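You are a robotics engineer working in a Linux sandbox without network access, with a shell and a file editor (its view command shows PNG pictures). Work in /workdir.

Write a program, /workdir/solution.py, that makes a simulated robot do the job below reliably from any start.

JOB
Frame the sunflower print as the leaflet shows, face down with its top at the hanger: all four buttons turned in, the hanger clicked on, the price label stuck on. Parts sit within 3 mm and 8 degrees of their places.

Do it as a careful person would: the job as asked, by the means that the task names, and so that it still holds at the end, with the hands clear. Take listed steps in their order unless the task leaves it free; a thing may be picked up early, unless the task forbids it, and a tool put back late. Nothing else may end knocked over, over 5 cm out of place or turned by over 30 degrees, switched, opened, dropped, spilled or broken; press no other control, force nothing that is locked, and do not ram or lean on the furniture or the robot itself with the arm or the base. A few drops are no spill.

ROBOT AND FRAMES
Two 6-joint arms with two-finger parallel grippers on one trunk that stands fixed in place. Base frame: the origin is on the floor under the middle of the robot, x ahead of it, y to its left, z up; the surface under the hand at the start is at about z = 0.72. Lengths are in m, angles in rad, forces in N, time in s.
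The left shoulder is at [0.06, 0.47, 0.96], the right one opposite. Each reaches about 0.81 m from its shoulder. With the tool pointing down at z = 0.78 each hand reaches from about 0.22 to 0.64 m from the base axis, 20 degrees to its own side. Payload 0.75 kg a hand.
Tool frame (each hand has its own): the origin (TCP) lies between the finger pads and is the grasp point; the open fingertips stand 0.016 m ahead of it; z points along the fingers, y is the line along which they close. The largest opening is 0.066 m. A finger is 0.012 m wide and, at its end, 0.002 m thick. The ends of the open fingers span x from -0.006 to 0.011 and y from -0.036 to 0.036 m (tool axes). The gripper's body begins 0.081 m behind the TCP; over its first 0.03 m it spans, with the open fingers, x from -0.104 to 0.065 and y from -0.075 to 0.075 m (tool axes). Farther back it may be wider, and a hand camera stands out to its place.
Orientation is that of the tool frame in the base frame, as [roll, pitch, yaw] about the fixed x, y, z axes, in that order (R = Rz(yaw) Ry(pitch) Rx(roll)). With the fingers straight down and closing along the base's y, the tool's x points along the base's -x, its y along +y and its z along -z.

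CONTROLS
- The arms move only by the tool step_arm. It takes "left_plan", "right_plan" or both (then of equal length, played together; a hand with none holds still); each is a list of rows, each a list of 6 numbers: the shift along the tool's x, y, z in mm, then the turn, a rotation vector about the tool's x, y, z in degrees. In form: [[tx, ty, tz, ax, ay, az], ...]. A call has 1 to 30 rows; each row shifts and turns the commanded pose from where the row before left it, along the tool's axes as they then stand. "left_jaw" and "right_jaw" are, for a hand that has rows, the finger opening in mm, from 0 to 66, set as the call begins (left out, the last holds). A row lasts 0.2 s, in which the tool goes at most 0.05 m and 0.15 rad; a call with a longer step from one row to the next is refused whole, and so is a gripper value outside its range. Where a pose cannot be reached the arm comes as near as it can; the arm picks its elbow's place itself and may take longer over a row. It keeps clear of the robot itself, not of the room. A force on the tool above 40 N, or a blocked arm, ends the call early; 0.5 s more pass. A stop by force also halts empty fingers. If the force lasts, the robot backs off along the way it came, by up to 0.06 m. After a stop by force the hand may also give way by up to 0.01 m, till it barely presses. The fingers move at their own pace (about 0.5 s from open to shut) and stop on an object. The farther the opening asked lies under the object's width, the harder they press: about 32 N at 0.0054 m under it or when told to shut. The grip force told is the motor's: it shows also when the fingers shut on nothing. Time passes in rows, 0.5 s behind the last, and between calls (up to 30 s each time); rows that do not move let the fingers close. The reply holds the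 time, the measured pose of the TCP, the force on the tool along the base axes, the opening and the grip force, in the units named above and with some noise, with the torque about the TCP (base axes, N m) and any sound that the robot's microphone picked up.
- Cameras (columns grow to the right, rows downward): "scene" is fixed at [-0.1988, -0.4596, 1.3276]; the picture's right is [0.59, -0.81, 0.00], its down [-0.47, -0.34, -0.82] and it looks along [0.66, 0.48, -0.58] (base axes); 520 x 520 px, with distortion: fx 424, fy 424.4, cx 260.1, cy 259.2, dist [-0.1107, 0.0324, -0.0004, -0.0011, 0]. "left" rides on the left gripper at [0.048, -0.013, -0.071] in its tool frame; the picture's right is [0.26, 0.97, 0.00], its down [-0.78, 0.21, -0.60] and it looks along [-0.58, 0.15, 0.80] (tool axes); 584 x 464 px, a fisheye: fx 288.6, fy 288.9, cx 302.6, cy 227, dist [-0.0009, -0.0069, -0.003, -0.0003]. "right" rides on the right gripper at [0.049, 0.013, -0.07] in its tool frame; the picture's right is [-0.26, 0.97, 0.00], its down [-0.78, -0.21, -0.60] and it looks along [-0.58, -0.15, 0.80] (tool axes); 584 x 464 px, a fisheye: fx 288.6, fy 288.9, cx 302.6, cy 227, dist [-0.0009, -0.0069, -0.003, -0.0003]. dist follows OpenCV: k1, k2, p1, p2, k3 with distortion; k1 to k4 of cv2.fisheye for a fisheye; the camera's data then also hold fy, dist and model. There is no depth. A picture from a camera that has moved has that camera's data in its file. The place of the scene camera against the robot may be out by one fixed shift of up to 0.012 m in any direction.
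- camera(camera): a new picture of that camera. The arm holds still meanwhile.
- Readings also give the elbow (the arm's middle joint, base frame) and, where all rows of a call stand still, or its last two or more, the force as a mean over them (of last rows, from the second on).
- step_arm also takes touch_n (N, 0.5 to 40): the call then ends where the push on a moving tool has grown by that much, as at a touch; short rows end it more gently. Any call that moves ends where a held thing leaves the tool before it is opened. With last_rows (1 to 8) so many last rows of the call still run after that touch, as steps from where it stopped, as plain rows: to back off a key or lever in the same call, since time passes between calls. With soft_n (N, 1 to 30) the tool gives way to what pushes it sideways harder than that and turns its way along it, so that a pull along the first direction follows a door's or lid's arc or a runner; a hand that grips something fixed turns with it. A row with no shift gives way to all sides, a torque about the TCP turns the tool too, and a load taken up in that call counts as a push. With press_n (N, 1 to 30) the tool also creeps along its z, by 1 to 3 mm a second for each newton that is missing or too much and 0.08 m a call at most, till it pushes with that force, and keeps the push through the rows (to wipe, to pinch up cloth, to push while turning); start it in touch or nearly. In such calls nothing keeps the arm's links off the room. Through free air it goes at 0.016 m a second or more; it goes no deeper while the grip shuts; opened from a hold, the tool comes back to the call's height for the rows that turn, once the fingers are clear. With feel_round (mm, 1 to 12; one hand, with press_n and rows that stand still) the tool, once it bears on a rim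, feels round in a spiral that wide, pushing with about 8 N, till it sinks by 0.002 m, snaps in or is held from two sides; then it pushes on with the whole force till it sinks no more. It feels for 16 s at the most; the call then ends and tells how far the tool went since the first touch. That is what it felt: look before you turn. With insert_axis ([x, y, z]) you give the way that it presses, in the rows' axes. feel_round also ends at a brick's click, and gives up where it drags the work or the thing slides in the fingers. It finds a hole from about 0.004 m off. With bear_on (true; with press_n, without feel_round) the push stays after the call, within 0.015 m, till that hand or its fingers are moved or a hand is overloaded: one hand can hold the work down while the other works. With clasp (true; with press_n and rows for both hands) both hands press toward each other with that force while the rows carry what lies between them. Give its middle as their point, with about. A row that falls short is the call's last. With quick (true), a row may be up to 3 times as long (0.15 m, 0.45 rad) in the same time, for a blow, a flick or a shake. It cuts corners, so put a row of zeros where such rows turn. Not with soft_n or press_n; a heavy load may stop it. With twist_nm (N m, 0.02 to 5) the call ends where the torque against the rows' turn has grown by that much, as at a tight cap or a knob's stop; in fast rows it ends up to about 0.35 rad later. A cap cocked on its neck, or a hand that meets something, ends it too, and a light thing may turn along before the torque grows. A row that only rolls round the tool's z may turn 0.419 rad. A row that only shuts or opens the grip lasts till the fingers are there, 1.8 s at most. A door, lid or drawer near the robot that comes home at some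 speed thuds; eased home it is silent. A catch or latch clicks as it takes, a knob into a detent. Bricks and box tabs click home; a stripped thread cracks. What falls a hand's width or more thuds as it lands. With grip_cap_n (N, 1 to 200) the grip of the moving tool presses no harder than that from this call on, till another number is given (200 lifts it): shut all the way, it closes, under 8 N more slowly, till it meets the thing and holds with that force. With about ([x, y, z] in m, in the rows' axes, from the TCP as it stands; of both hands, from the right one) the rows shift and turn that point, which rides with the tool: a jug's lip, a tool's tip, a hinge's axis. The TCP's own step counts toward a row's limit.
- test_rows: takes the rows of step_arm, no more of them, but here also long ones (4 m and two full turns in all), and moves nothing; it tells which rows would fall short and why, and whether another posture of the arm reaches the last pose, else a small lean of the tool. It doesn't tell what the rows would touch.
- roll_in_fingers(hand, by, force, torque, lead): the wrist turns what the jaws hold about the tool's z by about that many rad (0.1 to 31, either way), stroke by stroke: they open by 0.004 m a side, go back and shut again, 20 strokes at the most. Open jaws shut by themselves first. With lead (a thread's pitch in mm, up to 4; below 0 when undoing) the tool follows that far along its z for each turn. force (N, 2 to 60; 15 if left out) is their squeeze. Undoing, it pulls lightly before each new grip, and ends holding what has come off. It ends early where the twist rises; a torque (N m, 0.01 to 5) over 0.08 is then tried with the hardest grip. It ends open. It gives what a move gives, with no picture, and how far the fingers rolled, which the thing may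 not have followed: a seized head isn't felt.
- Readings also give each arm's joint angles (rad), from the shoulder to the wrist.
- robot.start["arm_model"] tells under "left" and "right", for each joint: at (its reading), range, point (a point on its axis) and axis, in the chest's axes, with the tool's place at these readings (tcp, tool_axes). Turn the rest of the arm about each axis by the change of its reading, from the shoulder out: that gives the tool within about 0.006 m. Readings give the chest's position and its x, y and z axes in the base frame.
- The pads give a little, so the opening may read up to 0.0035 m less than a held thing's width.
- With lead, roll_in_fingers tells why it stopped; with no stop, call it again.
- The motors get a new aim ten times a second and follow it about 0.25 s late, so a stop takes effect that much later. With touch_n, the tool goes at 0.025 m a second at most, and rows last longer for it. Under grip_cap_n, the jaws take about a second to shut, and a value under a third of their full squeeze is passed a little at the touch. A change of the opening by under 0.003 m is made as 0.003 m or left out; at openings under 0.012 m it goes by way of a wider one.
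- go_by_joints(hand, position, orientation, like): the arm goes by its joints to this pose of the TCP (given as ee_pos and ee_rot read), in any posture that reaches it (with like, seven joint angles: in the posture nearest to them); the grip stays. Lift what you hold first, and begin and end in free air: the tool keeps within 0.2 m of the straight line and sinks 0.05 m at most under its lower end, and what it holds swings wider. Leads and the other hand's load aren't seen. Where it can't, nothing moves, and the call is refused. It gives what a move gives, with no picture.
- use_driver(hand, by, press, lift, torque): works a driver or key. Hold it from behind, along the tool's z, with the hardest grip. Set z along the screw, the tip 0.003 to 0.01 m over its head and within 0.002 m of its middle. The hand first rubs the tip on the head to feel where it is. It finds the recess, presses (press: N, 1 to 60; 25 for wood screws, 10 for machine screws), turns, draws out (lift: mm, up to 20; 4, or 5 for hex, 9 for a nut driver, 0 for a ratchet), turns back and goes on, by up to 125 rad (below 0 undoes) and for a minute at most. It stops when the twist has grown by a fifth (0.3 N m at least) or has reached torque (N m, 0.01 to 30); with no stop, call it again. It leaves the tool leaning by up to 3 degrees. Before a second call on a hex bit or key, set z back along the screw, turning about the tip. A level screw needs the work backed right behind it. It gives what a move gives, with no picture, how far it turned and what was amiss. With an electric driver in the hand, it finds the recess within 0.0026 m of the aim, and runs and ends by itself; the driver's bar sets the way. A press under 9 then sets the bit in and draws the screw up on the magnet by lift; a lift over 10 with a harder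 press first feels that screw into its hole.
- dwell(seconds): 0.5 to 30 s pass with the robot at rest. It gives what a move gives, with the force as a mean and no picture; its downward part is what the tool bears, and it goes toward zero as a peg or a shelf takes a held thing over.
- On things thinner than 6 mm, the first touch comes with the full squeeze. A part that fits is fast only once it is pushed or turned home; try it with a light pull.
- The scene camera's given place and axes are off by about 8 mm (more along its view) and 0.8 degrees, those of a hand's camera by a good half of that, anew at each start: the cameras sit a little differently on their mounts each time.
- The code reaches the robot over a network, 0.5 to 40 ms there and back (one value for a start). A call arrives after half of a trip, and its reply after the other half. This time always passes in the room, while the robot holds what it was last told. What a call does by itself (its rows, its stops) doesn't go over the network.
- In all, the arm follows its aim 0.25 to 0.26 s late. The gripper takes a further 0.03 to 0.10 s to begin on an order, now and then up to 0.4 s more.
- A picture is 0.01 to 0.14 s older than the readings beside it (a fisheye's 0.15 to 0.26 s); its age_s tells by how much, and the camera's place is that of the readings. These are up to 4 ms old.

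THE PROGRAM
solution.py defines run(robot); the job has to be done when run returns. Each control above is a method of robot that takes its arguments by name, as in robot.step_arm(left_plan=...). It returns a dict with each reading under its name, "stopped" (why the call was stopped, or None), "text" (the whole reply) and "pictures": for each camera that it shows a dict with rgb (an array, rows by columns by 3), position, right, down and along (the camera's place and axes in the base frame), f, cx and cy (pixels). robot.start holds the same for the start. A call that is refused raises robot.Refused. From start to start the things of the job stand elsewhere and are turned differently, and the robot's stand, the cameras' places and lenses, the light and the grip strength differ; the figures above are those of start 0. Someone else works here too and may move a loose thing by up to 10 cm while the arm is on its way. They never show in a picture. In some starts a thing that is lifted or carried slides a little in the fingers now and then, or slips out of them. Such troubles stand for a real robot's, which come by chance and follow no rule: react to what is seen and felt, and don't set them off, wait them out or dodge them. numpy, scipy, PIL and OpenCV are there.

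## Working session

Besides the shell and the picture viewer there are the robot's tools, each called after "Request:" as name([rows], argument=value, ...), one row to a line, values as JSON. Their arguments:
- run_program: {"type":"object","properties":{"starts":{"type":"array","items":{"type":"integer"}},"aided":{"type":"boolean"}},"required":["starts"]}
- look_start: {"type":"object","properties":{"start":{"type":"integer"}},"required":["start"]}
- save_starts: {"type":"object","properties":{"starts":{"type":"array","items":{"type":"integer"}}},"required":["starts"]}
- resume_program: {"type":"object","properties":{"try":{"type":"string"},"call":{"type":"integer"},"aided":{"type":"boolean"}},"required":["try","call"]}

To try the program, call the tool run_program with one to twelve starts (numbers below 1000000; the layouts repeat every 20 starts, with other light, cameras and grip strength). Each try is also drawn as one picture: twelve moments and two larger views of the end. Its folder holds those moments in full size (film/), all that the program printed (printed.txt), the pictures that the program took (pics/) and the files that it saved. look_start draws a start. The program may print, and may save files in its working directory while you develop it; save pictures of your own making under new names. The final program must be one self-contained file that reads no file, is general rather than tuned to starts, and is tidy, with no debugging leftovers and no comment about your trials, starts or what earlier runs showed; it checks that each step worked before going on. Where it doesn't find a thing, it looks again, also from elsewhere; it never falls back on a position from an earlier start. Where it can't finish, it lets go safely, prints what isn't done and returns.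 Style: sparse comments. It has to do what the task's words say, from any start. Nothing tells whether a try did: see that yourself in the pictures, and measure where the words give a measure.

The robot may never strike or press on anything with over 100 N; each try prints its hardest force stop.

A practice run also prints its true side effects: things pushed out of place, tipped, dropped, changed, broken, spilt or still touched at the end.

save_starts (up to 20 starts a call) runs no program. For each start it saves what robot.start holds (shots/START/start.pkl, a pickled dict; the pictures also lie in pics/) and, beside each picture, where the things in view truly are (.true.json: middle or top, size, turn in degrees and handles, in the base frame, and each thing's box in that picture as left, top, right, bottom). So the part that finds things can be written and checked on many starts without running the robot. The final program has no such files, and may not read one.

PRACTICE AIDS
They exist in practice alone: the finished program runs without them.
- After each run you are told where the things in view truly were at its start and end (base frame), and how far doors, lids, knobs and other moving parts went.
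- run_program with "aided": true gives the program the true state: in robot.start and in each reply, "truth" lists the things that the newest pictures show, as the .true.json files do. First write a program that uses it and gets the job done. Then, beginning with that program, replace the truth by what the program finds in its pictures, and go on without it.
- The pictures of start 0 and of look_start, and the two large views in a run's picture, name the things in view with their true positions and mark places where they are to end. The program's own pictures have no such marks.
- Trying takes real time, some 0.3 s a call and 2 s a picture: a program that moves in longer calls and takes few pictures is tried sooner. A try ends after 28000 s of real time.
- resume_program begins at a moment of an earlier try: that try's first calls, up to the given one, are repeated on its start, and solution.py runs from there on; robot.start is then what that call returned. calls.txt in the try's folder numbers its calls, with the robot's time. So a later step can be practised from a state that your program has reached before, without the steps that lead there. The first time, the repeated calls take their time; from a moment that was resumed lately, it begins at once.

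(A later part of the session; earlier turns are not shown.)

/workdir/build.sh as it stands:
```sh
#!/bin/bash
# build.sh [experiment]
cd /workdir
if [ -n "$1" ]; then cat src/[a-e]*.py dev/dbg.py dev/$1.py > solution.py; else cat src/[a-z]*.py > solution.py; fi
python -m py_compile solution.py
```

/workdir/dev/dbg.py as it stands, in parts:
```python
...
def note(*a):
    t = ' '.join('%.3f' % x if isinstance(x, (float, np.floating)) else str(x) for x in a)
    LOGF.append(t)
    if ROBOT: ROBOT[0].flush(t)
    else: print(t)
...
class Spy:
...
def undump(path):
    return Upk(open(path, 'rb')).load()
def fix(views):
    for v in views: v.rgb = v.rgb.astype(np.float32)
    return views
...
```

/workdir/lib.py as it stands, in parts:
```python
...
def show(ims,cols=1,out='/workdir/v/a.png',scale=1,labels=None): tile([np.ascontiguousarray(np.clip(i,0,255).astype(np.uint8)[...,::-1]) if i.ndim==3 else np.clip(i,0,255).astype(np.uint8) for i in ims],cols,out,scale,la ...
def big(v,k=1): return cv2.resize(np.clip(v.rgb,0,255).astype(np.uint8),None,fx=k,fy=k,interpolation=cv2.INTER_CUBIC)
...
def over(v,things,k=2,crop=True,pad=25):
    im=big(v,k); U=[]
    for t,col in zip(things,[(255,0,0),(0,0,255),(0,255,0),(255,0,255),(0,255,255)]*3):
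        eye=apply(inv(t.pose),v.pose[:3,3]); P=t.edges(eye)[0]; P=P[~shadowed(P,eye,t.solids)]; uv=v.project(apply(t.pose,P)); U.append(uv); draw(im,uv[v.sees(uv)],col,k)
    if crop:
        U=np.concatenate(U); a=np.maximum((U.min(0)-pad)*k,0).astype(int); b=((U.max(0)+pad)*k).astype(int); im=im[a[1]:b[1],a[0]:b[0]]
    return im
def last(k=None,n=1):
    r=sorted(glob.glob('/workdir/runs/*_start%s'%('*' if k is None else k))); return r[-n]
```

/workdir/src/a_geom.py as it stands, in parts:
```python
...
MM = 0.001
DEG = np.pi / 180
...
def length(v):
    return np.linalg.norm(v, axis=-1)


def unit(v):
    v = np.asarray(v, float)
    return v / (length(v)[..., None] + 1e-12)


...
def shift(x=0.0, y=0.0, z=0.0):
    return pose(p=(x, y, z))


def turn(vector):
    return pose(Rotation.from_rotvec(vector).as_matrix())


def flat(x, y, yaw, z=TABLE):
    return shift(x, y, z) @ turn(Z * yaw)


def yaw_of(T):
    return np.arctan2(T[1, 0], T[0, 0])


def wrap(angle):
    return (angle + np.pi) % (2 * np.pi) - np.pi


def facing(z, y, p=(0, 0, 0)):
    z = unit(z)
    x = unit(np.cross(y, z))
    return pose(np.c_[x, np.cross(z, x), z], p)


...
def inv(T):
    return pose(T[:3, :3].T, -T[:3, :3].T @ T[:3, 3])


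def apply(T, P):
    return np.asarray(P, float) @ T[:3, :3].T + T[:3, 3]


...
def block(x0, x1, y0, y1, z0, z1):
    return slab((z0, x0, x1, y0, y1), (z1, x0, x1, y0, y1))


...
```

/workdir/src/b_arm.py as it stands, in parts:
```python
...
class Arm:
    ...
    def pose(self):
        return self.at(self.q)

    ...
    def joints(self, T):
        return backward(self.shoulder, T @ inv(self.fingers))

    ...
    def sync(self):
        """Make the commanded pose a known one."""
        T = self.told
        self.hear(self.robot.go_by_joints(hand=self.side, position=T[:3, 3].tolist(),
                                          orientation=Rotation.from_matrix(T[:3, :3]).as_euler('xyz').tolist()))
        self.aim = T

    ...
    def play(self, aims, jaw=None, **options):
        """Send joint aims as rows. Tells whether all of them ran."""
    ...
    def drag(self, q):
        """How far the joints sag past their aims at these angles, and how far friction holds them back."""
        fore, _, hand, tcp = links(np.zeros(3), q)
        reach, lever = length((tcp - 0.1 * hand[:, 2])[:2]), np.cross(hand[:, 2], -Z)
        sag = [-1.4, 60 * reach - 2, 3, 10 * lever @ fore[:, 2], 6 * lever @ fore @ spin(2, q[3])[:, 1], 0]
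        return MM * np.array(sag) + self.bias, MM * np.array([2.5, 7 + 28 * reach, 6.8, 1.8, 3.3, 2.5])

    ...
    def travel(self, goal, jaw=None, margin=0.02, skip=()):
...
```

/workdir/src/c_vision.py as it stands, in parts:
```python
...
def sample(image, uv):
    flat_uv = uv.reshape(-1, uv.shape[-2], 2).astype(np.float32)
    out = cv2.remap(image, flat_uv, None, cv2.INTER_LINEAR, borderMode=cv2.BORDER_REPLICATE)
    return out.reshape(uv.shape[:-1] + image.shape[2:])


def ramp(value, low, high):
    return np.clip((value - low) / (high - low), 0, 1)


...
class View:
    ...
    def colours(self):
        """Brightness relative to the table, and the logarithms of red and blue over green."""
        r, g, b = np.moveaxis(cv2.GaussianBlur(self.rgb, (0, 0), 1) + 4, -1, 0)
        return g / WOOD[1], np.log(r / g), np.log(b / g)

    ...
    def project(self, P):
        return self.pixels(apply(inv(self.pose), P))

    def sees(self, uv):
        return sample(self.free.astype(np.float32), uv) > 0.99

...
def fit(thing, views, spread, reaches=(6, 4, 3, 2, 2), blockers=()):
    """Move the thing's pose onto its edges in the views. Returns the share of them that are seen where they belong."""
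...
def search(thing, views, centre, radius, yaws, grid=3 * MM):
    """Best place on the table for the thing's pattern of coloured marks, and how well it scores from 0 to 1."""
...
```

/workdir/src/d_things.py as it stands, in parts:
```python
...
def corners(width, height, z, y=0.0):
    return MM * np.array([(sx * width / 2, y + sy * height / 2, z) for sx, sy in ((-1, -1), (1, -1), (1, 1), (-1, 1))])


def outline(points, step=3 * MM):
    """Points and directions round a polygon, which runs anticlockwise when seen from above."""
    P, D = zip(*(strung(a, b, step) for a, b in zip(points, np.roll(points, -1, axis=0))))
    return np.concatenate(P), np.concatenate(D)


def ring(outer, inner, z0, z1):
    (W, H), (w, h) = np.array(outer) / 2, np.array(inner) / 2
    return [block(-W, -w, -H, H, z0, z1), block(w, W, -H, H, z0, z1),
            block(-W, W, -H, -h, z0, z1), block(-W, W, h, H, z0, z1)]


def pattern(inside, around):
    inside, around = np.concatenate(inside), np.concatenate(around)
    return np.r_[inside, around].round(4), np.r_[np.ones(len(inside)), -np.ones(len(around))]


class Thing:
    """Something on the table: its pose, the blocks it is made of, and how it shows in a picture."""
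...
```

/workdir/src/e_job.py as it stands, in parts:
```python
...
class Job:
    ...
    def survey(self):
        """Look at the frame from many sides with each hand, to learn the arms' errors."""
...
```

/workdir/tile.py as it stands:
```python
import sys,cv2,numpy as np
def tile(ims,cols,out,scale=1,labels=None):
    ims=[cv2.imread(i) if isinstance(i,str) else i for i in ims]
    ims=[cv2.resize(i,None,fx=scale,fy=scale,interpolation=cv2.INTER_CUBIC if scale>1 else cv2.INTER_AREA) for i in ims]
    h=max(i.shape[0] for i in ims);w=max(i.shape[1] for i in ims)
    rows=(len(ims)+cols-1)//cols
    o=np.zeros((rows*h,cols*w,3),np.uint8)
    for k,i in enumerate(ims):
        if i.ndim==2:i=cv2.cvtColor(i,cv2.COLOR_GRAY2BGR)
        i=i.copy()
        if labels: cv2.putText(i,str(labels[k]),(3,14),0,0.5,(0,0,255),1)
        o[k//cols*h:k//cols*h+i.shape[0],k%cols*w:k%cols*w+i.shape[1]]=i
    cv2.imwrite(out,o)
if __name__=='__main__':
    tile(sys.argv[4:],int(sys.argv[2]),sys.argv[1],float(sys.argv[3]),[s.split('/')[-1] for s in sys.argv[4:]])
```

View /workdir/v/a.png

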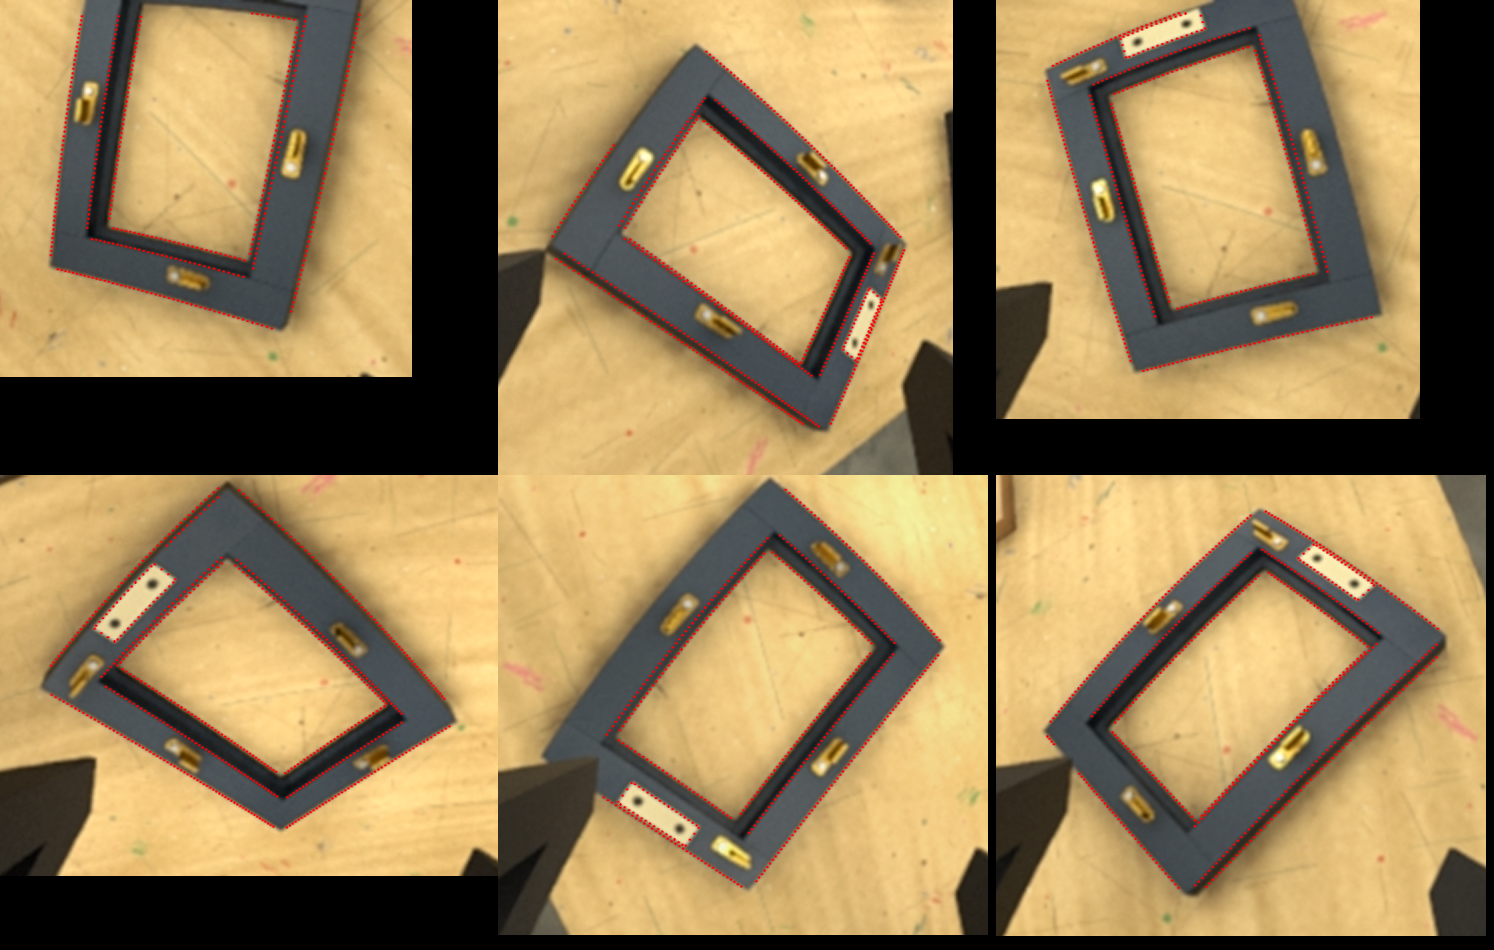

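```bash
cd /workdir; cat > t9.py <<'E'
from lib import *
for k in (9,6):
  L=undump(f'runs/011_start{k}/lags.pkl'); n=0
  for s,q0,a,q,F in L:
    if len(a)==2 and n<26:
        n+=1; d=(a[0]-a[1])/MM; h=(a[1]-q0)/MM
        print(s[0],' | '.join('%5.1f %5.1f>%5.1f'%(x,y,z) for x,y,z in zip(d,h,(q-q0)/MM)))
  print()
E
python t9.py
```

```text
l   5.0   0.4>  1.9 | -30.1 -32.2> -3.2 |   0.0  -6.7>  3.1 | -13.4  -0.8> -3.1 |   0.0   2.8> -3.1 |  19.6   9.6>  6.2
l   0.0  -0.9> -0.1 | -32.4 -30.9>  0.3 |  11.8  -5.1> -1.5 |   0.0   6.0> -1.8 |   0.0   2.7>  2.0 |   0.0  -0.4> -2.8
l  -3.6  -1.3> -1.3 | -36.1 -29.8> -4.1 |   0.0  -6.7> -3.2 |   0.0   6.0> -1.7 |   0.0   2.7> -0.0 |  17.3   6.2> 16.8
l   4.0   0.2> -0.4 | -35.9 -25.9>  0.6 |  15.8  -4.3> -0.8 |   0.0   6.1>  1.0 |   0.0   2.7>  1.6 | -19.9 -10.5> -9.1
l   5.8   0.1>  1.0 | -36.8 -25.2> -0.7 |  19.0  -4.3>  1.4 |   0.0   6.1>  0.8 |   0.0   2.7> -1.0 |   0.0  -0.4> -0.5
l   0.0  -0.9> -0.1 | -36.7 -25.2> -0.5 |  20.0  -4.3>  7.4 |   0.0   6.1>  0.2 |   0.0   2.7> -0.6 |   0.0  -0.4> -1.6
l   4.8  -0.5>  1.8 | -36.6 -25.1> -1.1 | -14.5 -11.0> -5.5 |   0.0   6.0>  3.9 |   0.0   2.7>  0.0 |   0.0  -0.4> -4.2
l  -3.7  -2.1> -1.5 |  28.3 -24.2>  2.4 |   0.0  -6.7> -2.2 | -16.2  -0.1>-15.3 |   0.0   2.7>  2.5 |   0.0  -0.4>  9.3
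l  -3.2  -2.0> -0.1 |  28.3 -19.4>  8.9 | -16.6 -14.3>-22.5 |  14.3  13.4>  5.9 |   0.0   2.7> -0.1 |   0.0  -0.4>  5.6
l  -4.0  -1.7> -0.8 | -37.3 -28.8>  0.7 |  27.7   7.4> 15.7 |   0.0   6.1>  0.2 |   0.0   2.6> -0.1 | -16.5  -7.9>-10.2
l   0.0  -0.9> -0.2 | -40.2 -29.3> -7.7 |  -6.4  -8.1> -1.8 |   0.0   6.0> -0.5 |   0.0   2.7> -0.2 |   0.0  -0.4>  3.9
l   2.9  -0.5>  0.3 |  25.5 -21.9>  2.2 |   0.0  -6.7> -3.4 |   0.0   6.1> -5.1 |   0.0   2.7> -0.0 |   0.0  -0.4>  9.7
l   0.0  -0.9> -0.4 |  25.4 -23.9>  1.4 |  16.8  -2.0> -0.8 |  15.6  12.9>  6.7 |   0.0   2.7>  2.1 | -20.3 -11.3> -2.5
l  -3.3  -1.2> -0.0 |  25.1 -23.8>  2.0 |  19.5  -3.3> -7.8 |   0.0   6.1> -8.0 |   0.0   2.7>  2.1 | -18.3  -8.8>  9.7
l  -4.6  -1.8> -0.6 |  24.4 -24.3>  1.8 |  29.5   2.7>  4.8 |  18.3  14.3>  7.8 |   0.0   2.6>  5.6 | -40.3 -18.5> -6.7
l   0.0  -0.9>  0.0 | -37.6 -26.9> -4.4 |  27.6  -1.3>  0.3 |   0.0   6.1> -4.2 | -13.6  -3.9> -2.5 | -31.9 -11.8> -6.9
l  21.2  11.6> 15.8 | -35.7 -25.2> -0.3 |  42.2  13.3> 21.3 |  40.8  26.1> 23.5 | -41.4 -16.8>-23.2 | -50.1 -20.4>-16.9
l  -6.8  -3.0> -4.2 | -36.3 -27.4>  0.1 |  32.2   4.5> 10.8 |   0.0   6.0> -0.3 |   0.0   2.8>  4.2 | -27.0  -8.0> -9.6
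l   1.4   0.1> -0.2 |  23.4 -24.1>  0.0 |  -8.1 -10.2> -0.8 |   0.0   5.9> -0.0 |   0.0   2.8> -0.2 |   0.0  -0.4>  3.3
l   1.7   0.3>  0.2 |   0.0 -24.6> -0.7 |  -9.8  -9.2> -4.5 |   0.0   5.9>  0.9 |   0.0   2.8> -0.5 |   0.0  -0.4> -1.2
l   2.6   0.1>  1.8 |  23.9 -23.9>  0.5 |  24.4  -3.8> 13.8 |   0.0   6.0>  2.9 |   0.0   2.8> -0.1 |   0.0  -0.4> -0.4
l  -2.7  -2.1> -0.7 |   0.0 -24.5> -0.6 | -14.4 -15.8>-15.6 |   0.0   5.9> -2.2 |   0.0   2.9>  2.1 |   0.0  -0.4>  1.1
l  -2.8  -1.7>  0.3 |  24.4 -22.3>  1.3 |  20.7  -3.5>  0.2 |   0.0   6.0> -4.0 |   0.0   2.8> -0.5 |   0.0  -0.4>  7.9
l  -3.6  -1.3> -0.5 |  24.6 -24.2>  1.2 |  21.8  -5.5>  2.3 |   0.0   6.0> -0.4 |   0.0   2.8>  0.3 | -26.2  -9.1> -4.0
l -32.9 -20.9>-22.5 |   0.0 -24.6> -1.0 | -15.7 -21.1>-23.2 | -33.5 -11.7>-17.6 |  38.5  22.8> 25.2 |   0.0  -0.4> -1.0
l  -3.6  -3.3>  1.0 |  25.3 -19.9>  4.3 |  22.9  -3.3>  1.5 |   0.0   6.1>  2.1 |   0.0   2.7>  1.0 |  13.4   6.3> 14.7

l  -8.2  -2.6> -4.8 |  28.7 -27.1> -1.1 | -11.1  -1.4> -0.1 |   0.0   6.5> -1.8 |   0.0  -0.4> -2.1 |   0.0  -1.6>  3.8
l   6.2   3.0>  4.0 |  30.5 -27.7>  1.0 |   0.0  -0.5> -1.2 |   0.0   6.5> -1.9 |   0.0  -0.4>  0.7 | -13.0  -8.1> -2.9
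l  -4.0  -0.9> -0.6 |  30.5 -28.3>  0.0 | -11.5  -1.0> -0.8 |   0.0   6.5>  3.3 |   0.0  -0.4>  0.5 |   0.0  -1.6> -2.7
l  -5.4  -0.9> -2.0 |  31.2 -27.8> -1.2 |  11.9   1.2> 12.5 |   0.0   6.5>  2.2 |   0.0  -0.4>  0.2 |   0.0  -1.6> -2.5
l   0.0   0.9> -0.3 |  33.0 -26.1>  1.3 | -20.4 -10.2>-12.2 |   0.0   6.4>-10.5 |   0.0  -0.3>  2.7 |   0.0  -1.6> 13.4
l   0.0   0.9> -0.3 |  34.2 -25.7> -0.6 |  -9.6  -1.9> -0.5 |  15.6  14.5>  6.1 |   0.0  -0.4>  0.1 | -26.8 -13.4> -8.6
l   0.0   0.9> -0.0 |  36.9 -25.2> -0.2 | -11.2  -2.6>  0.5 |   0.0   6.5> -2.1 |   0.0  -0.4> -0.6 |   0.0  -1.6>  6.1
l   1.8   1.6> -0.1 |  39.3 -25.6> -0.0 | -14.9  -3.8>  1.4 |   0.0   6.5> -0.5 |   0.0  -0.4> -0.4 | -26.3 -11.0>-11.2
l   0.0   0.9> -0.1 |  42.4 -20.4> 10.8 | -26.6 -11.4>-16.7 |   0.0   6.5>  0.4 |   0.0  -0.4>  1.6 |   0.0  -1.6>  2.1
l  -3.1   0.5>  0.3 | -28.5 -30.1> -4.6 |  10.7   4.0> 12.2 |   0.0   6.5>  0.2 |   0.0  -0.4> -1.3 |   0.0  -1.6>  2.5
l   0.0   0.9> -0.1 |  39.6 -26.4>  4.7 | -18.1  -6.9> -5.5 |   0.0   6.5>  0.0 |   0.0  -0.4> -0.6 |   0.0  -1.6> -1.1
l   0.0   0.9>  0.4 | -26.5 -31.5> -5.3 |   0.0  -0.5>  5.4 |   0.0   6.5>  2.8 |   0.0  -0.4> -2.2 |   0.0  -1.6>  0.0
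l   0.0   0.9> -0.0 |  38.1 -27.7>  3.2 | -14.8  -2.8> -7.7 |   0.0   6.5> -6.4 |   0.0  -0.4>  0.8 |   0.0  -1.6> 14.1
l   2.5   1.4>  1.2 | -24.5 -30.8> -2.0 |   3.2   0.5>  3.3 |   0.0   6.5>  1.6 |   0.0  -0.4> -1.7 | -31.3 -15.1> -9.0
l  17.8  12.2> 15.5 | -24.4 -31.2> -0.7 |  20.0  19.5> 20.7 |  40.6  26.5> 20.4 | -26.9 -14.2>-21.0 | -47.4 -21.6>-20.1
l  -8.9  -2.9> -5.8 | -24.9 -30.4>  0.8 |   2.7   2.2> -2.0 |   0.0   6.3> -1.7 |  14.8   6.9> 11.5 |   0.0  -1.6>  2.3
l   1.6   1.9> -0.1 |  36.8 -28.0>  9.8 |   0.0  -0.5> -1.0 |   0.0   6.4> -0.2 |   0.0  -0.3>  0.3 | -22.8  -8.5>-10.5
l   1.7   2.0>  0.0 | -28.0 -37.6> -0.3 |   3.9   0.2> -0.7 |   0.0   6.3>  2.7 |   0.0  -0.3> -0.7 |   0.0  -1.6> -0.5
l   1.5   1.9>  0.4 | -32.0 -37.6> -2.4 |   8.3   3.1> -0.2 |   0.0   6.3>  0.5 |   0.0  -0.3> -0.5 |   0.0  -1.6> -0.6
l   1.5   1.5>  0.7 | -35.3 -35.5> -3.8 |  12.9   3.9>  0.8 |   0.0   6.4> -1.9 |   0.0  -0.3> -1.2 |   0.0  -1.6>  2.0
l   1.3   1.4>  0.4 | -36.3 -32.7> -2.5 |  15.7   3.1>  1.7 |   0.0   6.4>  0.2 |   0.0  -0.3>  1.2 |   0.0  -1.6>  4.7
l -30.7 -19.1>-20.9 | -36.4 -30.2> -6.9 | -18.9 -10.9> -8.3 | -33.8 -11.5>-15.4 |  34.4  18.2> 16.8 |  17.0   7.0>  7.6
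l  -3.3  -1.3> -0.3 |  33.7 -24.2>  5.6 |   0.0  -0.5> -1.3 |   0.0   6.5>  4.1 |   0.0  -0.4>  0.7 |   0.0  -1.6> -0.5
l  -4.7  -0.9>  0.3 | -32.7 -29.5> -0.2 | -11.2  -1.1> -1.7 | -16.4  -0.1> -7.5 |   0.0  -0.3> -0.0 |   0.0  -1.6>  1.9
l  -7.5  -1.1> -4.1 |   0.0 -29.1> -1.3 |  14.5   0.0>  1.8 |   0.0   6.5>  0.7 |   0.0  -0.4> -0.8 |   0.0  -1.6>  1.8
l   4.1   3.2>  2.5 |  32.1 -28.6> -0.8 |   0.0  -0.5>  0.7 |   0.0   6.5> -4.4 |   0.0  -0.4> -1.5 |   0.0  -1.6>  4.2
```

```bash
cd /workdir; cat > dev/s4.py <<'E'
def run(robot):
    robot = Spy(robot); job = Job(robot)
    for a in job.arms: a.sync()
    arm=job.left; T=facing((1,0,-.55),Z,(.38,0,.98)); arm.travel(arm.joints(T))
    def go(tag,aims):
        q=arm.q; arm.play(aims); note(tag,' '.join('%6.1f'%x for x in (arm.q-q0)/MM),' raw',' '.join('%4.0f'%x for x in (np.delete(robot.last['left_joint angles'],2)*[-1,1,1,-1,1,-1]-q0)/MM))
    q0=arm.q; base=q0-arm.drag(q0)[0]; E=np.eye(6)*MM
    for k in range(5): go('still   ',[base])
    go('still5s ',[base]*25)
    for j,a in [(0,6),(1,32),(2,13),(3,6),(4,6),(5,6)]:
        for s in (1,1,-1,-1):
            go('p%d %4d '%(j+1,s*a),[base+s*a*E[j],base]); go('   still',[base])
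    for j,a in [(1,16),(2,5)]:
        for s in (1,-1): go('hold%d %d'%(j+1,s*a),[base+s*a*E[j]]*15+[base])
E
./build.sh s4
```

```text
(no output)
```

Request:
run_program(starts=[9], aided=true)

```text
start 9: the program ran to its end; ended at 72 s after 61 calls; force stops 0; side effects: none; picture: runs/012_start9/film.png
truly, at the start (base frame, m): picture frame middle [0.379, -0.011, 0.728], turned -56.0 degrees; glass pane middle [0.441, 0.328, 0.802], turned -109.0 degrees; window mat middle [0.584, -0.29, 0.802], turned -83.0 degrees; sunflower print middle [0.581, 0.412, 0.802], turned -66.0 degrees; backing board middle [0.632, -0.136, 0.802], turned -102.0 degrees; price label middle [0.307, -0.269, 0.795], turned -114.0 degrees; picture hanger middle [0.283, 0.252, 0.725], turned -67.0 degrees; label feeder middle [0.349, -0.288, 0.757], turned -114.0 degrees; top turn button middle [0.337, -0.102, 0.741], turned to 0.0 degrees (shut 0.0, open 90.0); right turn button middle [0.411, -0.062, 0.741], turned to 0.0 degrees (shut 0.0, open 90.0); left turn button middle [0.347, 0.041, 0.741], turned to 0.0 degrees (shut 0.0, open 90.0); bottom turn button middle [0.439, 0.053, 0.741], turned to 0.0 degrees (shut 0.0, open 90.0); sheet holder middle [0.583, -0.29, 0.731], turned -83.0 degrees; sheet holder middle [0.632, -0.136, 0.731], turned -102.0 degrees; hanger block middle [0.34, 0.34, 0.729], turned -90.0 degrees; sheet holder middle [0.443, 0.327, 0.731], turned -109.0 degrees
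truly, at the end (base frame, m): picture frame middle [0.379, -0.011, 0.728], turned -56.0 degrees; glass pane middle [0.441, 0.328, 0.802], turned -109.0 degrees; window mat middle [0.584, -0.29, 0.802], turned -83.0 degrees; sunflower print middle [0.581, 0.412, 0.802], turned -66.0 degrees; backing board middle [0.632, -0.136, 0.802], turned -102.0 degrees; price label middle [0.307, -0.269, 0.795], turned -114.0 degrees; picture hanger middle [0.283, 0.252, 0.725], turned -67.0 degrees; label feeder middle [0.349, -0.288, 0.757], turned -114.0 degrees; top turn button middle [0.337, -0.102, 0.741], turned to 0.0 degrees (shut 0.0, open 90.0); right turn button middle [0.411, -0.062, 0.741], turned to 0.0 degrees (shut 0.0, open 90.0); left turn button middle [0.347, 0.041, 0.741], turned to 0.0 degrees (shut 0.0, open 90.0); bottom turn button middle [0.439, 0.053, 0.741], turned to 0.0 degrees (shut 0.0, open 90.0); sheet holder middle [0.583, -0.29, 0.731], turned -83.0 degrees; sheet holder middle [0.632, -0.136, 0.731], turned -102.0 degrees; sheet holder middle [0.443, 0.327, 0.731], turned -109.0 degrees; hanger block middle [0.34, 0.34, 0.729], turned -90.0 degrees
truly, parts that move: top turn button turns from 0 (shut) to 90 (open) degrees: 0 at the start, 0 to 0 on the way, 0 at the end; right turn button turns from 0 (shut) to 90 (open) degrees: 0 at the start, 0 to 0 on the way, 0 at the end; left turn button turns from 0 (shut) to 90 (open) degrees: 0 at the start, 0 to 0 on the way, 0 at the end; bottom turn button turns from 0 (shut) to 90 (open) degrees: 0 at the start, 0 to 0 on the way, 0 at the end
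```

```bash
cd /workdir; cut -d']' -f2 $(ls -d runs/*_start9 | tail -1)/notes.txt
```

```text
 still       0.0   -0.2   -0.3   -0.2    0.2    0.5  raw    0    3   -2    1    0    2
 still       0.0   -0.4   -0.4   -0.3    0.3    0.8  raw    0    3   -2    1    0    2
 still       0.2   -0.4   -0.7   -0.4    0.3    1.2  raw    0    3   -4    1    0    2
 still       0.2   -0.5   -0.9   -0.5    0.4    1.5  raw    0    3   -4    1    0    2
 still      -0.0   -0.0   -0.7    0.6    1.4   -0.1  raw    0    1   -4    1    0    2
 still5s     0.4   -0.9   -1.4    1.3    0.9   -0.6  raw    0    1   -4    1    2    2
 p1    6     1.6   -1.5   -0.8    1.5   -0.2   -0.2  raw    1    1   -4    1    2    2
    still    1.6   -1.5   -0.8    1.5   -0.2   -0.2  raw    1    1   -4    1    2    2
 p1    6     2.4   -1.0   -0.9    1.5    0.7   -1.0  raw    1    1   -4    1    2   -0
    still    2.2   -1.3   -0.0    1.7    0.6   -1.7  raw    1    1   -2    1    2   -0
 p1   -6    -1.5   -2.2    0.8    1.3    2.1   -2.3  raw   -2    1   -2    1    4   -0
    still   -1.3   -2.2    0.5    1.2    2.1   -1.9  raw   -2    1   -4    1    4   -0
 p1   -6    -0.7   -2.0   -0.6    0.6    3.7   -1.6  raw    0    1   -4    1    4   -0
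    still   -0.5   -2.1   -0.0    0.8    3.3   -2.0  raw    0    1   -4    1    4   -0
 p2   32     0.1    2.4   -2.2    1.1    5.4   -1.2  raw    0    4   -4    3    4   -1
    still    0.1    1.8    0.0    4.1    4.2   -5.6  raw    0    4   -2    3    4   -3
 p2   32     0.8    2.6   -0.6   -0.4   -0.1    5.9  raw    1    4   -2   -1    0    7
    still    0.7    2.5   -0.1    1.9    0.1    0.2  raw    1    4   -2    1    0    2
 p2  -32     0.7    0.1    1.1    3.6    0.5   -0.3  raw    1    3   -2    3    0    2
    still    0.5   -0.2    1.1    3.5    0.7   -0.2  raw    1    3   -2    3    0    2
 p2  -32     1.0   -3.2    1.1    1.7   -0.7   -2.5  raw    1   -1   -2    3    0   -1
    still    0.8   -3.3    1.3    1.7   -0.5   -2.6  raw    1   -1   -2    3    0   -1
 p3   13     0.4   -2.9    3.2    0.9    1.6    3.1  raw    1   -1    1    1    0    4
    still    0.7   -3.0    3.2    2.0    1.4   -1.7  raw    1   -1    1    3    0   -0
 p3   13     1.1   -3.0    0.9    0.3    0.6    5.3  raw    1   -1   -2   -1    2    7
    still    1.1   -2.8    0.5    1.2    1.2    1.5  raw    1   -1   -2    1    2    4
 p3  -13     1.1   -3.2   -6.8    1.1    0.6    4.6  raw    1   -1   -9    1    2    6
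    still    0.9   -3.2   -6.5    1.2    0.6    4.2  raw    1   -1   -9    1    2    6
 p3  -13     0.9   -2.9   -6.7    1.1    1.4    1.4  raw    1   -1   -9    1    2    2
    still    0.9   -3.1   -6.0    1.3    1.1    0.9  raw    1   -1   -8    1    2    2
 p4    6     1.3   -3.1   -6.6   -1.2    1.2    5.7  raw    1   -1   -8    1    2    6
    still    1.4   -4.2   -3.9   -0.5    0.5    4.1  raw    1   -1   -8    1    2    6
 p4    6     1.1   -3.6   -3.8    3.9    1.6    0.3  raw    1   -1   -8    3    2    4
    still    0.9   -3.6   -3.4    3.9    2.1    0.8  raw    1   -1   -8    3    2    4
 p4   -6     0.9   -3.6   -3.4    3.9    2.1    0.8  raw    1   -1   -8    3    2    4
    still    0.9   -3.6   -3.4    3.9    2.1    0.8  raw    1   -1   -8    3    2    4
 p4   -6     1.5   -4.6   -2.7    2.0    0.5    4.7  raw    1   -1   -8    1    2    7
    still    1.5   -4.7   -2.8    1.9    0.7    5.0  raw    1   -1   -8    1    2    7
 p5    6     1.5   -4.7   -2.8    1.9    0.7    5.0  raw    1   -1   -8    1    2    7
    still    1.4   -4.5   -3.5    1.7    0.9    5.4  raw    1   -1   -8    1    2    7
 p5    6     1.3   -3.9   -4.6    1.2    2.1    7.7  raw    1   -1   -8    1    2    9
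    still    1.4   -4.3   -4.2    1.4    1.2    5.9  raw    1   -1   -9    1    2    9
 p5   -6     1.6   -4.1   -6.4    0.7    1.7    8.0  raw    1   -1   -9    1    2    9
    still    1.6   -4.0   -6.2    0.8    1.6    7.7  raw    1   -1   -9    1    2    9
 p5   -6     1.6   -4.1   -6.4    0.7    1.7    8.0  raw    1   -1   -9    1    4    9
    still    1.7   -4.4   -5.8    0.8    1.5    7.8  raw    1   -1   -9    1    4    9
 p6    6     1.7   -4.3   -5.7    0.9    1.4    7.5  raw    1   -1   -9    1    4    9
    still    1.9   -4.2   -5.8    0.9    1.3    7.7  raw    1   -1   -9    1    4    9
 p6    6     1.9   -4.2   -5.8    0.9    1.3    7.7  raw    1   -1   -9    1    4    9
    still    1.9   -4.5   -5.3    1.0    1.2    7.4  raw    1   -1   -9    1    4    9
 p6   -6     1.9   -4.5   -5.3    1.0    1.2    7.4  raw    1   -1   -9    1    4    9
    still    1.9   -4.5   -5.3    1.0    1.2    7.4  raw    1   -1   -9    1    4    9
 p6   -6     1.9   -3.2   -7.9    0.1    3.8    4.4  raw    1   -1   -9    1    4    4
    still    1.9   -3.2   -7.9    0.1    3.8    4.4  raw    1   -1   -9    1    4    4
 hold2 16    1.6   -3.6   -5.3   -1.2    2.4    6.5  raw    1   -1   -9   -1    2    9
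 hold2 -16    1.7   -4.1   -4.9    1.3    1.2   -1.5  raw    1   -2   -8    3    2   -0
 hold3 5    1.5   -4.0   -2.2    2.2    1.3   -2.5  raw    1   -2   -6    3    2   -1
 hold3 -5    1.1   -4.4   -4.7    1.1    1.9    2.9  raw    1   -2   -9   -1    2    4
```

```bash
cd /workdir; cat > t10.py <<'E'
from lib import *
runs=['011_start6','011_start9','011_start14','011_start15','009_start0']
out={}
def add(n,v,P):
    uv=v.project(P); ok=v.sees(uv)&(apply(inv(v.pose),P)[:,2]>0)
    if ok.sum()>5: out.setdefault(n,[]).append(np.median(sample(np.dstack(v.colours()).astype(np.float32),uv[ok]),0))
ims=[]
for run in runs:
    job,views,T=undump(f'runs/{run}/survey.pkl'); fix(views)
    def st(n): t=T[n]; return flat(*t['centre'][:2],t['yaw']*DEG)
    g=np.array([(x,0,z) for x in np.linspace(-.035,.035,7) for z in np.linspace(.05,.14,7)])
    for v in views:
        for n in ['glass pane','backing board','window mat','sunflower print']:
            if n not in T: continue
            S=st(n); eye=apply(inv(S),v.pose[:3,3])
            if abs(eye[1])<0.3*length(eye): continue
            P=g if n[0] in 'gb' else np.array([(x,0,z) for x in (-.044,.044) for z in np.linspace(.09,.14,7)])
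            add(n+('F' if eye[1]<0 else 'B'),v,apply(S,P))
        add('frame',v,apply(job.places[0],outline(corners(135,185,16),.01)[0]))
        add('plate',v,apply(job.places[0],outline(corners(16,6,16,-91.6))[0]))
        if 'label feeder' in T: add('feeder',v,apply(st('label feeder'),outline(corners(90,40,75,25),.01)[0])); add('label',v,apply(st('price label'),outline(corners(40,40,75,-10),.01)[0])); add('header',v,apply(st('price label'),outline(corners(36,6,75,30),.004)[0]))
        add('block',v,apply(st('hanger block'),outline(corners(50,24,18),.005)[0]))
        add('table',v,apply(job.places[0],outline(corners(40,80,0),.01)[0]))
        add('leaflet',v,np.array([(x,y,.72+(x-.66)*1.37) for x in (.72,.75,.78) for y in np.linspace(-.1,.15,9)]))
    for v in (views[-3],views[-1],views[5],views[7]): ims.append(big(v)[:330,60:540])
for n,a in out.items(): print('%-18s %3d'%(n,len(a)),np.percentile(a,[5,50,95],axis=0).T.round(2).tolist())
show(ims[:16],4)
E
python t10.py
```

```text
backing boardF      45 [[0.43, 0.46, 0.49], [0.33, 0.35, 0.37], [-0.5, -0.46, -0.44]]
sunflower printF    37 [[0.7, 0.84, 1.06], [-0.41, -0.21, 0.08], [-0.23, -0.0, 0.1]]
frame               75 [[0.41, 0.45, 0.54], [-0.11, -0.08, -0.02], [-0.04, 0.03, 0.06]]
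plate               59 [[1.09, 1.17, 1.26], [0.06, 0.08, 0.09], [-0.31, -0.29, -0.28]]
block               35 [[0.9, 0.95, 1.0], [0.19, 0.2, 0.23], [-0.44, -0.41, -0.38]]
table               62 [[1.01, 1.08, 1.14], [0.15, 0.17, 0.18], [-0.46, -0.43, -0.4]]
leaflet             51 [[0.78, 1.04, 1.15], [0.03, 0.03, 0.07], [-0.18, -0.13, -0.12]]
feeder              41 [[0.5, 0.54, 0.62], [-0.06, -0.05, -0.03], [-0.02, 0.0, 0.01]]
label               27 [[1.19, 1.36, 1.48], [-0.01, 0.02, 0.11], [-0.09, -0.06, -0.04]]
header              32 [[0.74, 0.91, 1.09], [0.22, 0.35, 0.5], [-0.04, -0.02, 0.0]]
glass paneF         18 [[0.69, 0.85, 0.93], [-0.03, -0.0, 0.03], [-0.45, -0.41, -0.37]]
window matF         26 [[0.82, 0.85, 0.9], [-0.02, -0.01, 0.04], [-0.14, -0.09, -0.08]]
```

View /workdir/v/a.png

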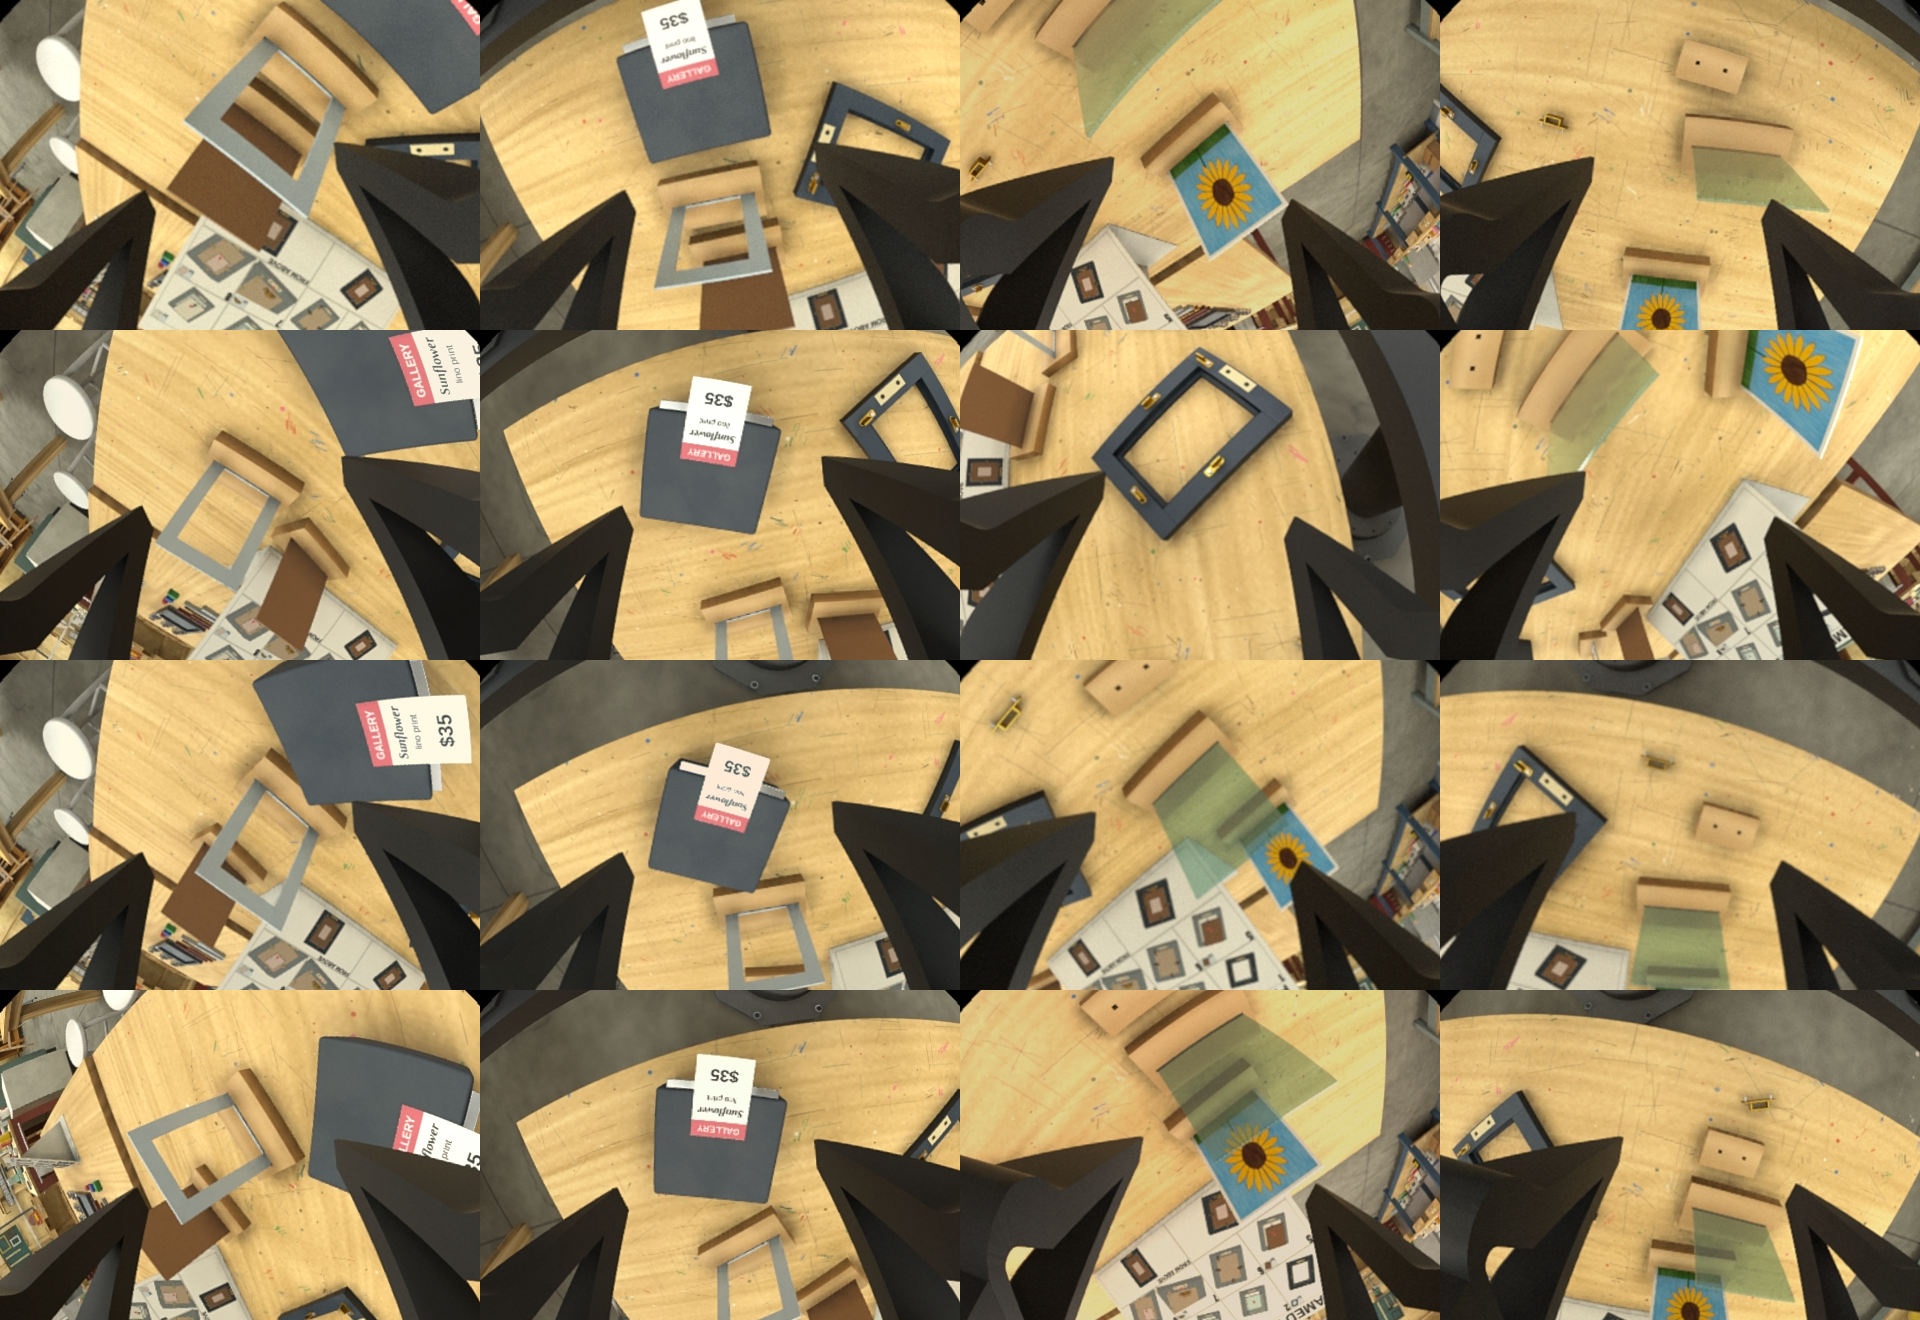

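```bash
cd /workdir; cat >> src/d_things.py <<'E'


class Sheet(Thing):
    """Glass, mat, print or backing: x across, y toward the top, z out of the face."""
    SIZE = (102.0, 152.0)
    UPRIGHT = shift(z=82 * MM) @ turn(X * np.pi / 2)

    def __init__(self, name, thickness, shade, tint, window=None):
        half = thickness / 2
        Thing.__init__(self, name, ring(self.SIZE, window, -half, half) if window else [block(-51, 51, -76, 76, -half, half)])
        self.thickness, self.shade, self.tint, self.window = thickness * MM, shade, tint, window
        self.holder = Thing(name + ' holder', [block(-62, 62, -34, 34, 0, 22)])
        self.least, self.faint = 60, 5

    def edges(self, eye):
        P, D = outline(corners(*self.SIZE, 0))
        if self.window:
            inner = outline(corners(*self.window, 0)[::-1])
            P, D = np.r_[P, inner[0]], np.r_[D, inner[1]]
        beside = ((eye - P) * np.cross(D, Z)).sum(1) > 0
        up = np.sign(eye[2])
        return P + np.outer(np.where(beside, -up, up) * self.thickness / 2, Z), D, np.full(len(P), up)

    def marks(self):
        def standing(xs, zs):
            return MM * np.array([(x, 0, z) for x in xs for z in zs])
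        heights = (45, 70, 95, 120, 150)
        inside = [standing((-43, 43), heights), standing((-22, 0, 22), (150,))]
        around = [standing((-60, 60), heights), standing((-40, -13, 13, 40), (168,))]
        (around if self.window else inside).append(standing((-22, 22), (45, 70, 95, 120)))
        return pattern(inside, around)


def glass_tint(colours):
    bright, red, blue = colours
    return ramp(red + 0.4 * blue, -0.07, -0.12) * ramp(blue, -0.08, -0.16) * ramp(blue, -0.75, -0.6) * ramp(bright, 0.4, 0.5)


def mat_tint(colours):
    bright, red, blue = colours
    return ramp(bright, 0.55, 0.68) * ramp(abs(red + 0.02), 0.14, 0.08) * ramp(abs(blue + 0.05), 0.16, 0.1)


def print_tint(colours):
    bright, red, blue = colours
    return ramp(bright, 0.2, 0.4) * np.maximum(ramp(red, -0.15, -0.25) * ramp(blue, -0.15, -0.05), ramp(blue, -0.8, -1.0))


def backing_tint(colours):
    bright, red, blue = colours
    return ramp(bright, 0.72, 0.6) * ramp(red, 0.22, 0.29) * ramp(blue, -0.75, -0.6)


class Feeder(Thing):
    """The label's feeder; the label lies on it, with its lower end past the front."""
    HEIGHT = 75.0

    def __init__(self):
        Thing.__init__(self, 'label feeder', [block(-60, 60, -59, 59, 0, self.HEIGHT)])

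    def tint(self, colours):
        bright, red, blue = colours
        return ramp(bright, 0.6, 0.8) * ramp(blue, -0.22, -0.14)

    def marks(self):
        return pattern([outline(corners(40, 65, self.HEIGHT, -45), 0.008)[0]],
                       [outline(corners(62, 87, self.HEIGHT, -45), 0.008)[0]])


class Leaflet(Thing):
    def __init__(self):
        Thing.__init__(self, 'leaflet', [block(-210, 210, -97 + 0.5 * z, 97, 0, z + 34) for z in range(0, 265, 33)])

    def tint(self, colours):
        bright, red, blue = colours
        return ramp(bright, 0.6, 0.75) * ramp(abs(red - 0.04), 0.1, 0.06) * ramp(abs(blue + 0.13), 0.14, 0.08)

    def marks(self):
        def face(xs, zs):
            return MM * np.array([(x, 0.5 * z - 97, z) for x in xs for z in zs])
        across = np.linspace(-200, 200, 15)
        return pattern([face(across, (8, 60, 120)), face((-200, 200), (30, 90, 150))],
                       [face(across, (0,)) - 0.012 * Y, face((-224, 224), (8, 30, 60, 90, 120, 150))])
E
cat > t11.py <<'E'
from lib import *
import sys
runs=['011_start6','011_start9','011_start14','011_start15','009_start0']
def sheets(): return [Sheet('glass pane',2,(-1,1,0),glass_tint),Sheet('window mat',2,(-.3,0,1),mat_tint,(70,120)),Sheet('sunflower print',2,(-.5,0,1),print_tint),Sheet('backing board',3,(.6,-1,0),backing_tint)]
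ims=[]
for run in runs:
    job,views,T=undump(f'runs/{run}/survey.pkl'); fix(views); t0=time.time()
    for th,n in [(s,s.name) for s in sheets()]+[(Feeder(),'label feeder'),(Leaflet(),'framing leaflet')]:
        sc,P=search(th,views,(.52,0),(.3,.5),np.arange(-150,-29,6)*DEG,5*MM)
        t=T.get(n); s='%s %.2f '%(n[:5],sc)
        if isinstance(th,Sheet):
            th.pose=P@th.UPRIGHT; th.holder.pose=P; vs=[v for v in views if length(v.pose[:3,3]-th.centre)<.4 and abs(unit(v.pose[:3,3]-th.centre)@th.pose[:3,2])>.3]
            sh=fit(th,vs,[.01,.001,.01,.02,.1,.005],(10,6,4,3,2),[th.holder]); P2=th.pose@inv(th.UPRIGHT); s+='%d %.2f '%(len(vs),sh)+str((np.r_[th.centre-t['centre'],wrap(yaw_of(P2)-t['yaw']*DEG)/DEG*MM]/MM).round(1))
            if run in runs[:3]: ims.append(over(min(vs,key=lambda v:length(v.pose[:3,3]-th.centre)),[th],2)[:400,:450])
        if t: s+=str((np.r_[P[:2,3]-t['centre'][:2],wrap(yaw_of(P)-t['yaw']*DEG)/DEG*MM]/MM).round())
        else: s+=str(P[:2,3])+str(yaw_of(P)/DEG)
        print(s,end=' | ')
    print('%.1f'%(time.time()-t0))
show(ims,4)
E
python t11.py
```

```text
glass 0.22 3 1.00 [-1.   0.1  0.2  0.2][-1. -5.  7.] | windo 0.55 5 0.62 [ 4.9  0.9  2.1 -0.8][ 6. -2.  3.] | sunfl 0.50 4 0.82 [ 0.8  2.2 -0.4  1.5][1. 1. 5.] | backi 0.67 8 0.82 [ 5.8  2.  -1.1  0.9][8. 2. 1.] | label 0.69 [ 5. -4. -4.] | frami 0.63 [10.  0.  1.] | 2.2
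glass 0.33 2 0.88 [ 9.7 -2.2 -0.5 -0.6][ 9. -3.  1.] | windo 0.68 5 0.69 [ 4.1 -5.4  2.9 -0.4][ 1. -5. -1.] | sunfl 0.65 3 0.96 [10.3 -2.2 -0.1 -0.6][14.  3. -6.] | backi 0.91 3 0.76 [ 3.4 -4.2 -0.3 -1.9][ 3. -4.  0.] | label 0.70 [ 1. -2.  0.] | frami 0.53 [0.81  0.025]-89.99999999999999 | 2.0
glass 0.70 9 0.85 [ 6.1 -2.1  0.6 -0.3][ 7. -1.  3.] | windo 0.47 5 0.66 [ 3.  -2.   2.  -0.7][ 5. -3.  3.] | sunfl 0.60 3 0.90 [ 9.5 -3.8 -0.2  0.9][10. -5.  1.] | backi 0.87 2 0.95 [ 7.7 -0.5  0.1 -0.5][ 5. -6.  1.] | label 0.63 [ 2. -2.  1.] | frami 0.64 [ 6. -4.  2.] | 1.8
glass 0.29 5 0.84 [-3.9  2.9 -0.3 -0.1][-4.  5.  1.] | windo 0.47 3 0.75 [2.8 3.4 2.  0.6][-1.  4.  4.] | sunfl 0.47 4 0.78 [-1.9  2.9 -0.6 -0.1][-4.  6. -4.] | backi 0.75 1 0.00 [ 0.  1. -0. -1.][ 0.  1. -1.] | label 0.65 [-3.  1. -3.] | frami 0.65 [4. 7. 2.] | 1.7
glass 0.47 3 0.83 [-3.5 -0.7  1.9  1. ][-4.  0.  5.] | windo 0.57 7 0.67 [-0.8  0.4  2.2 -0.4][ 2. -2. -5.] | sunfl 0.56 3 0.96 [ 3.6 -0.4 -0.4  1.5][-2.  1. -8.] | backi 0.71 7 0.86 [-1.2  1.7  0.4 -0.4][ 2. -1.  3.] | label 0.70 [ 0. -2. -3.] | frami 0.67 [ 1. -1.  1.] | 1.8
```

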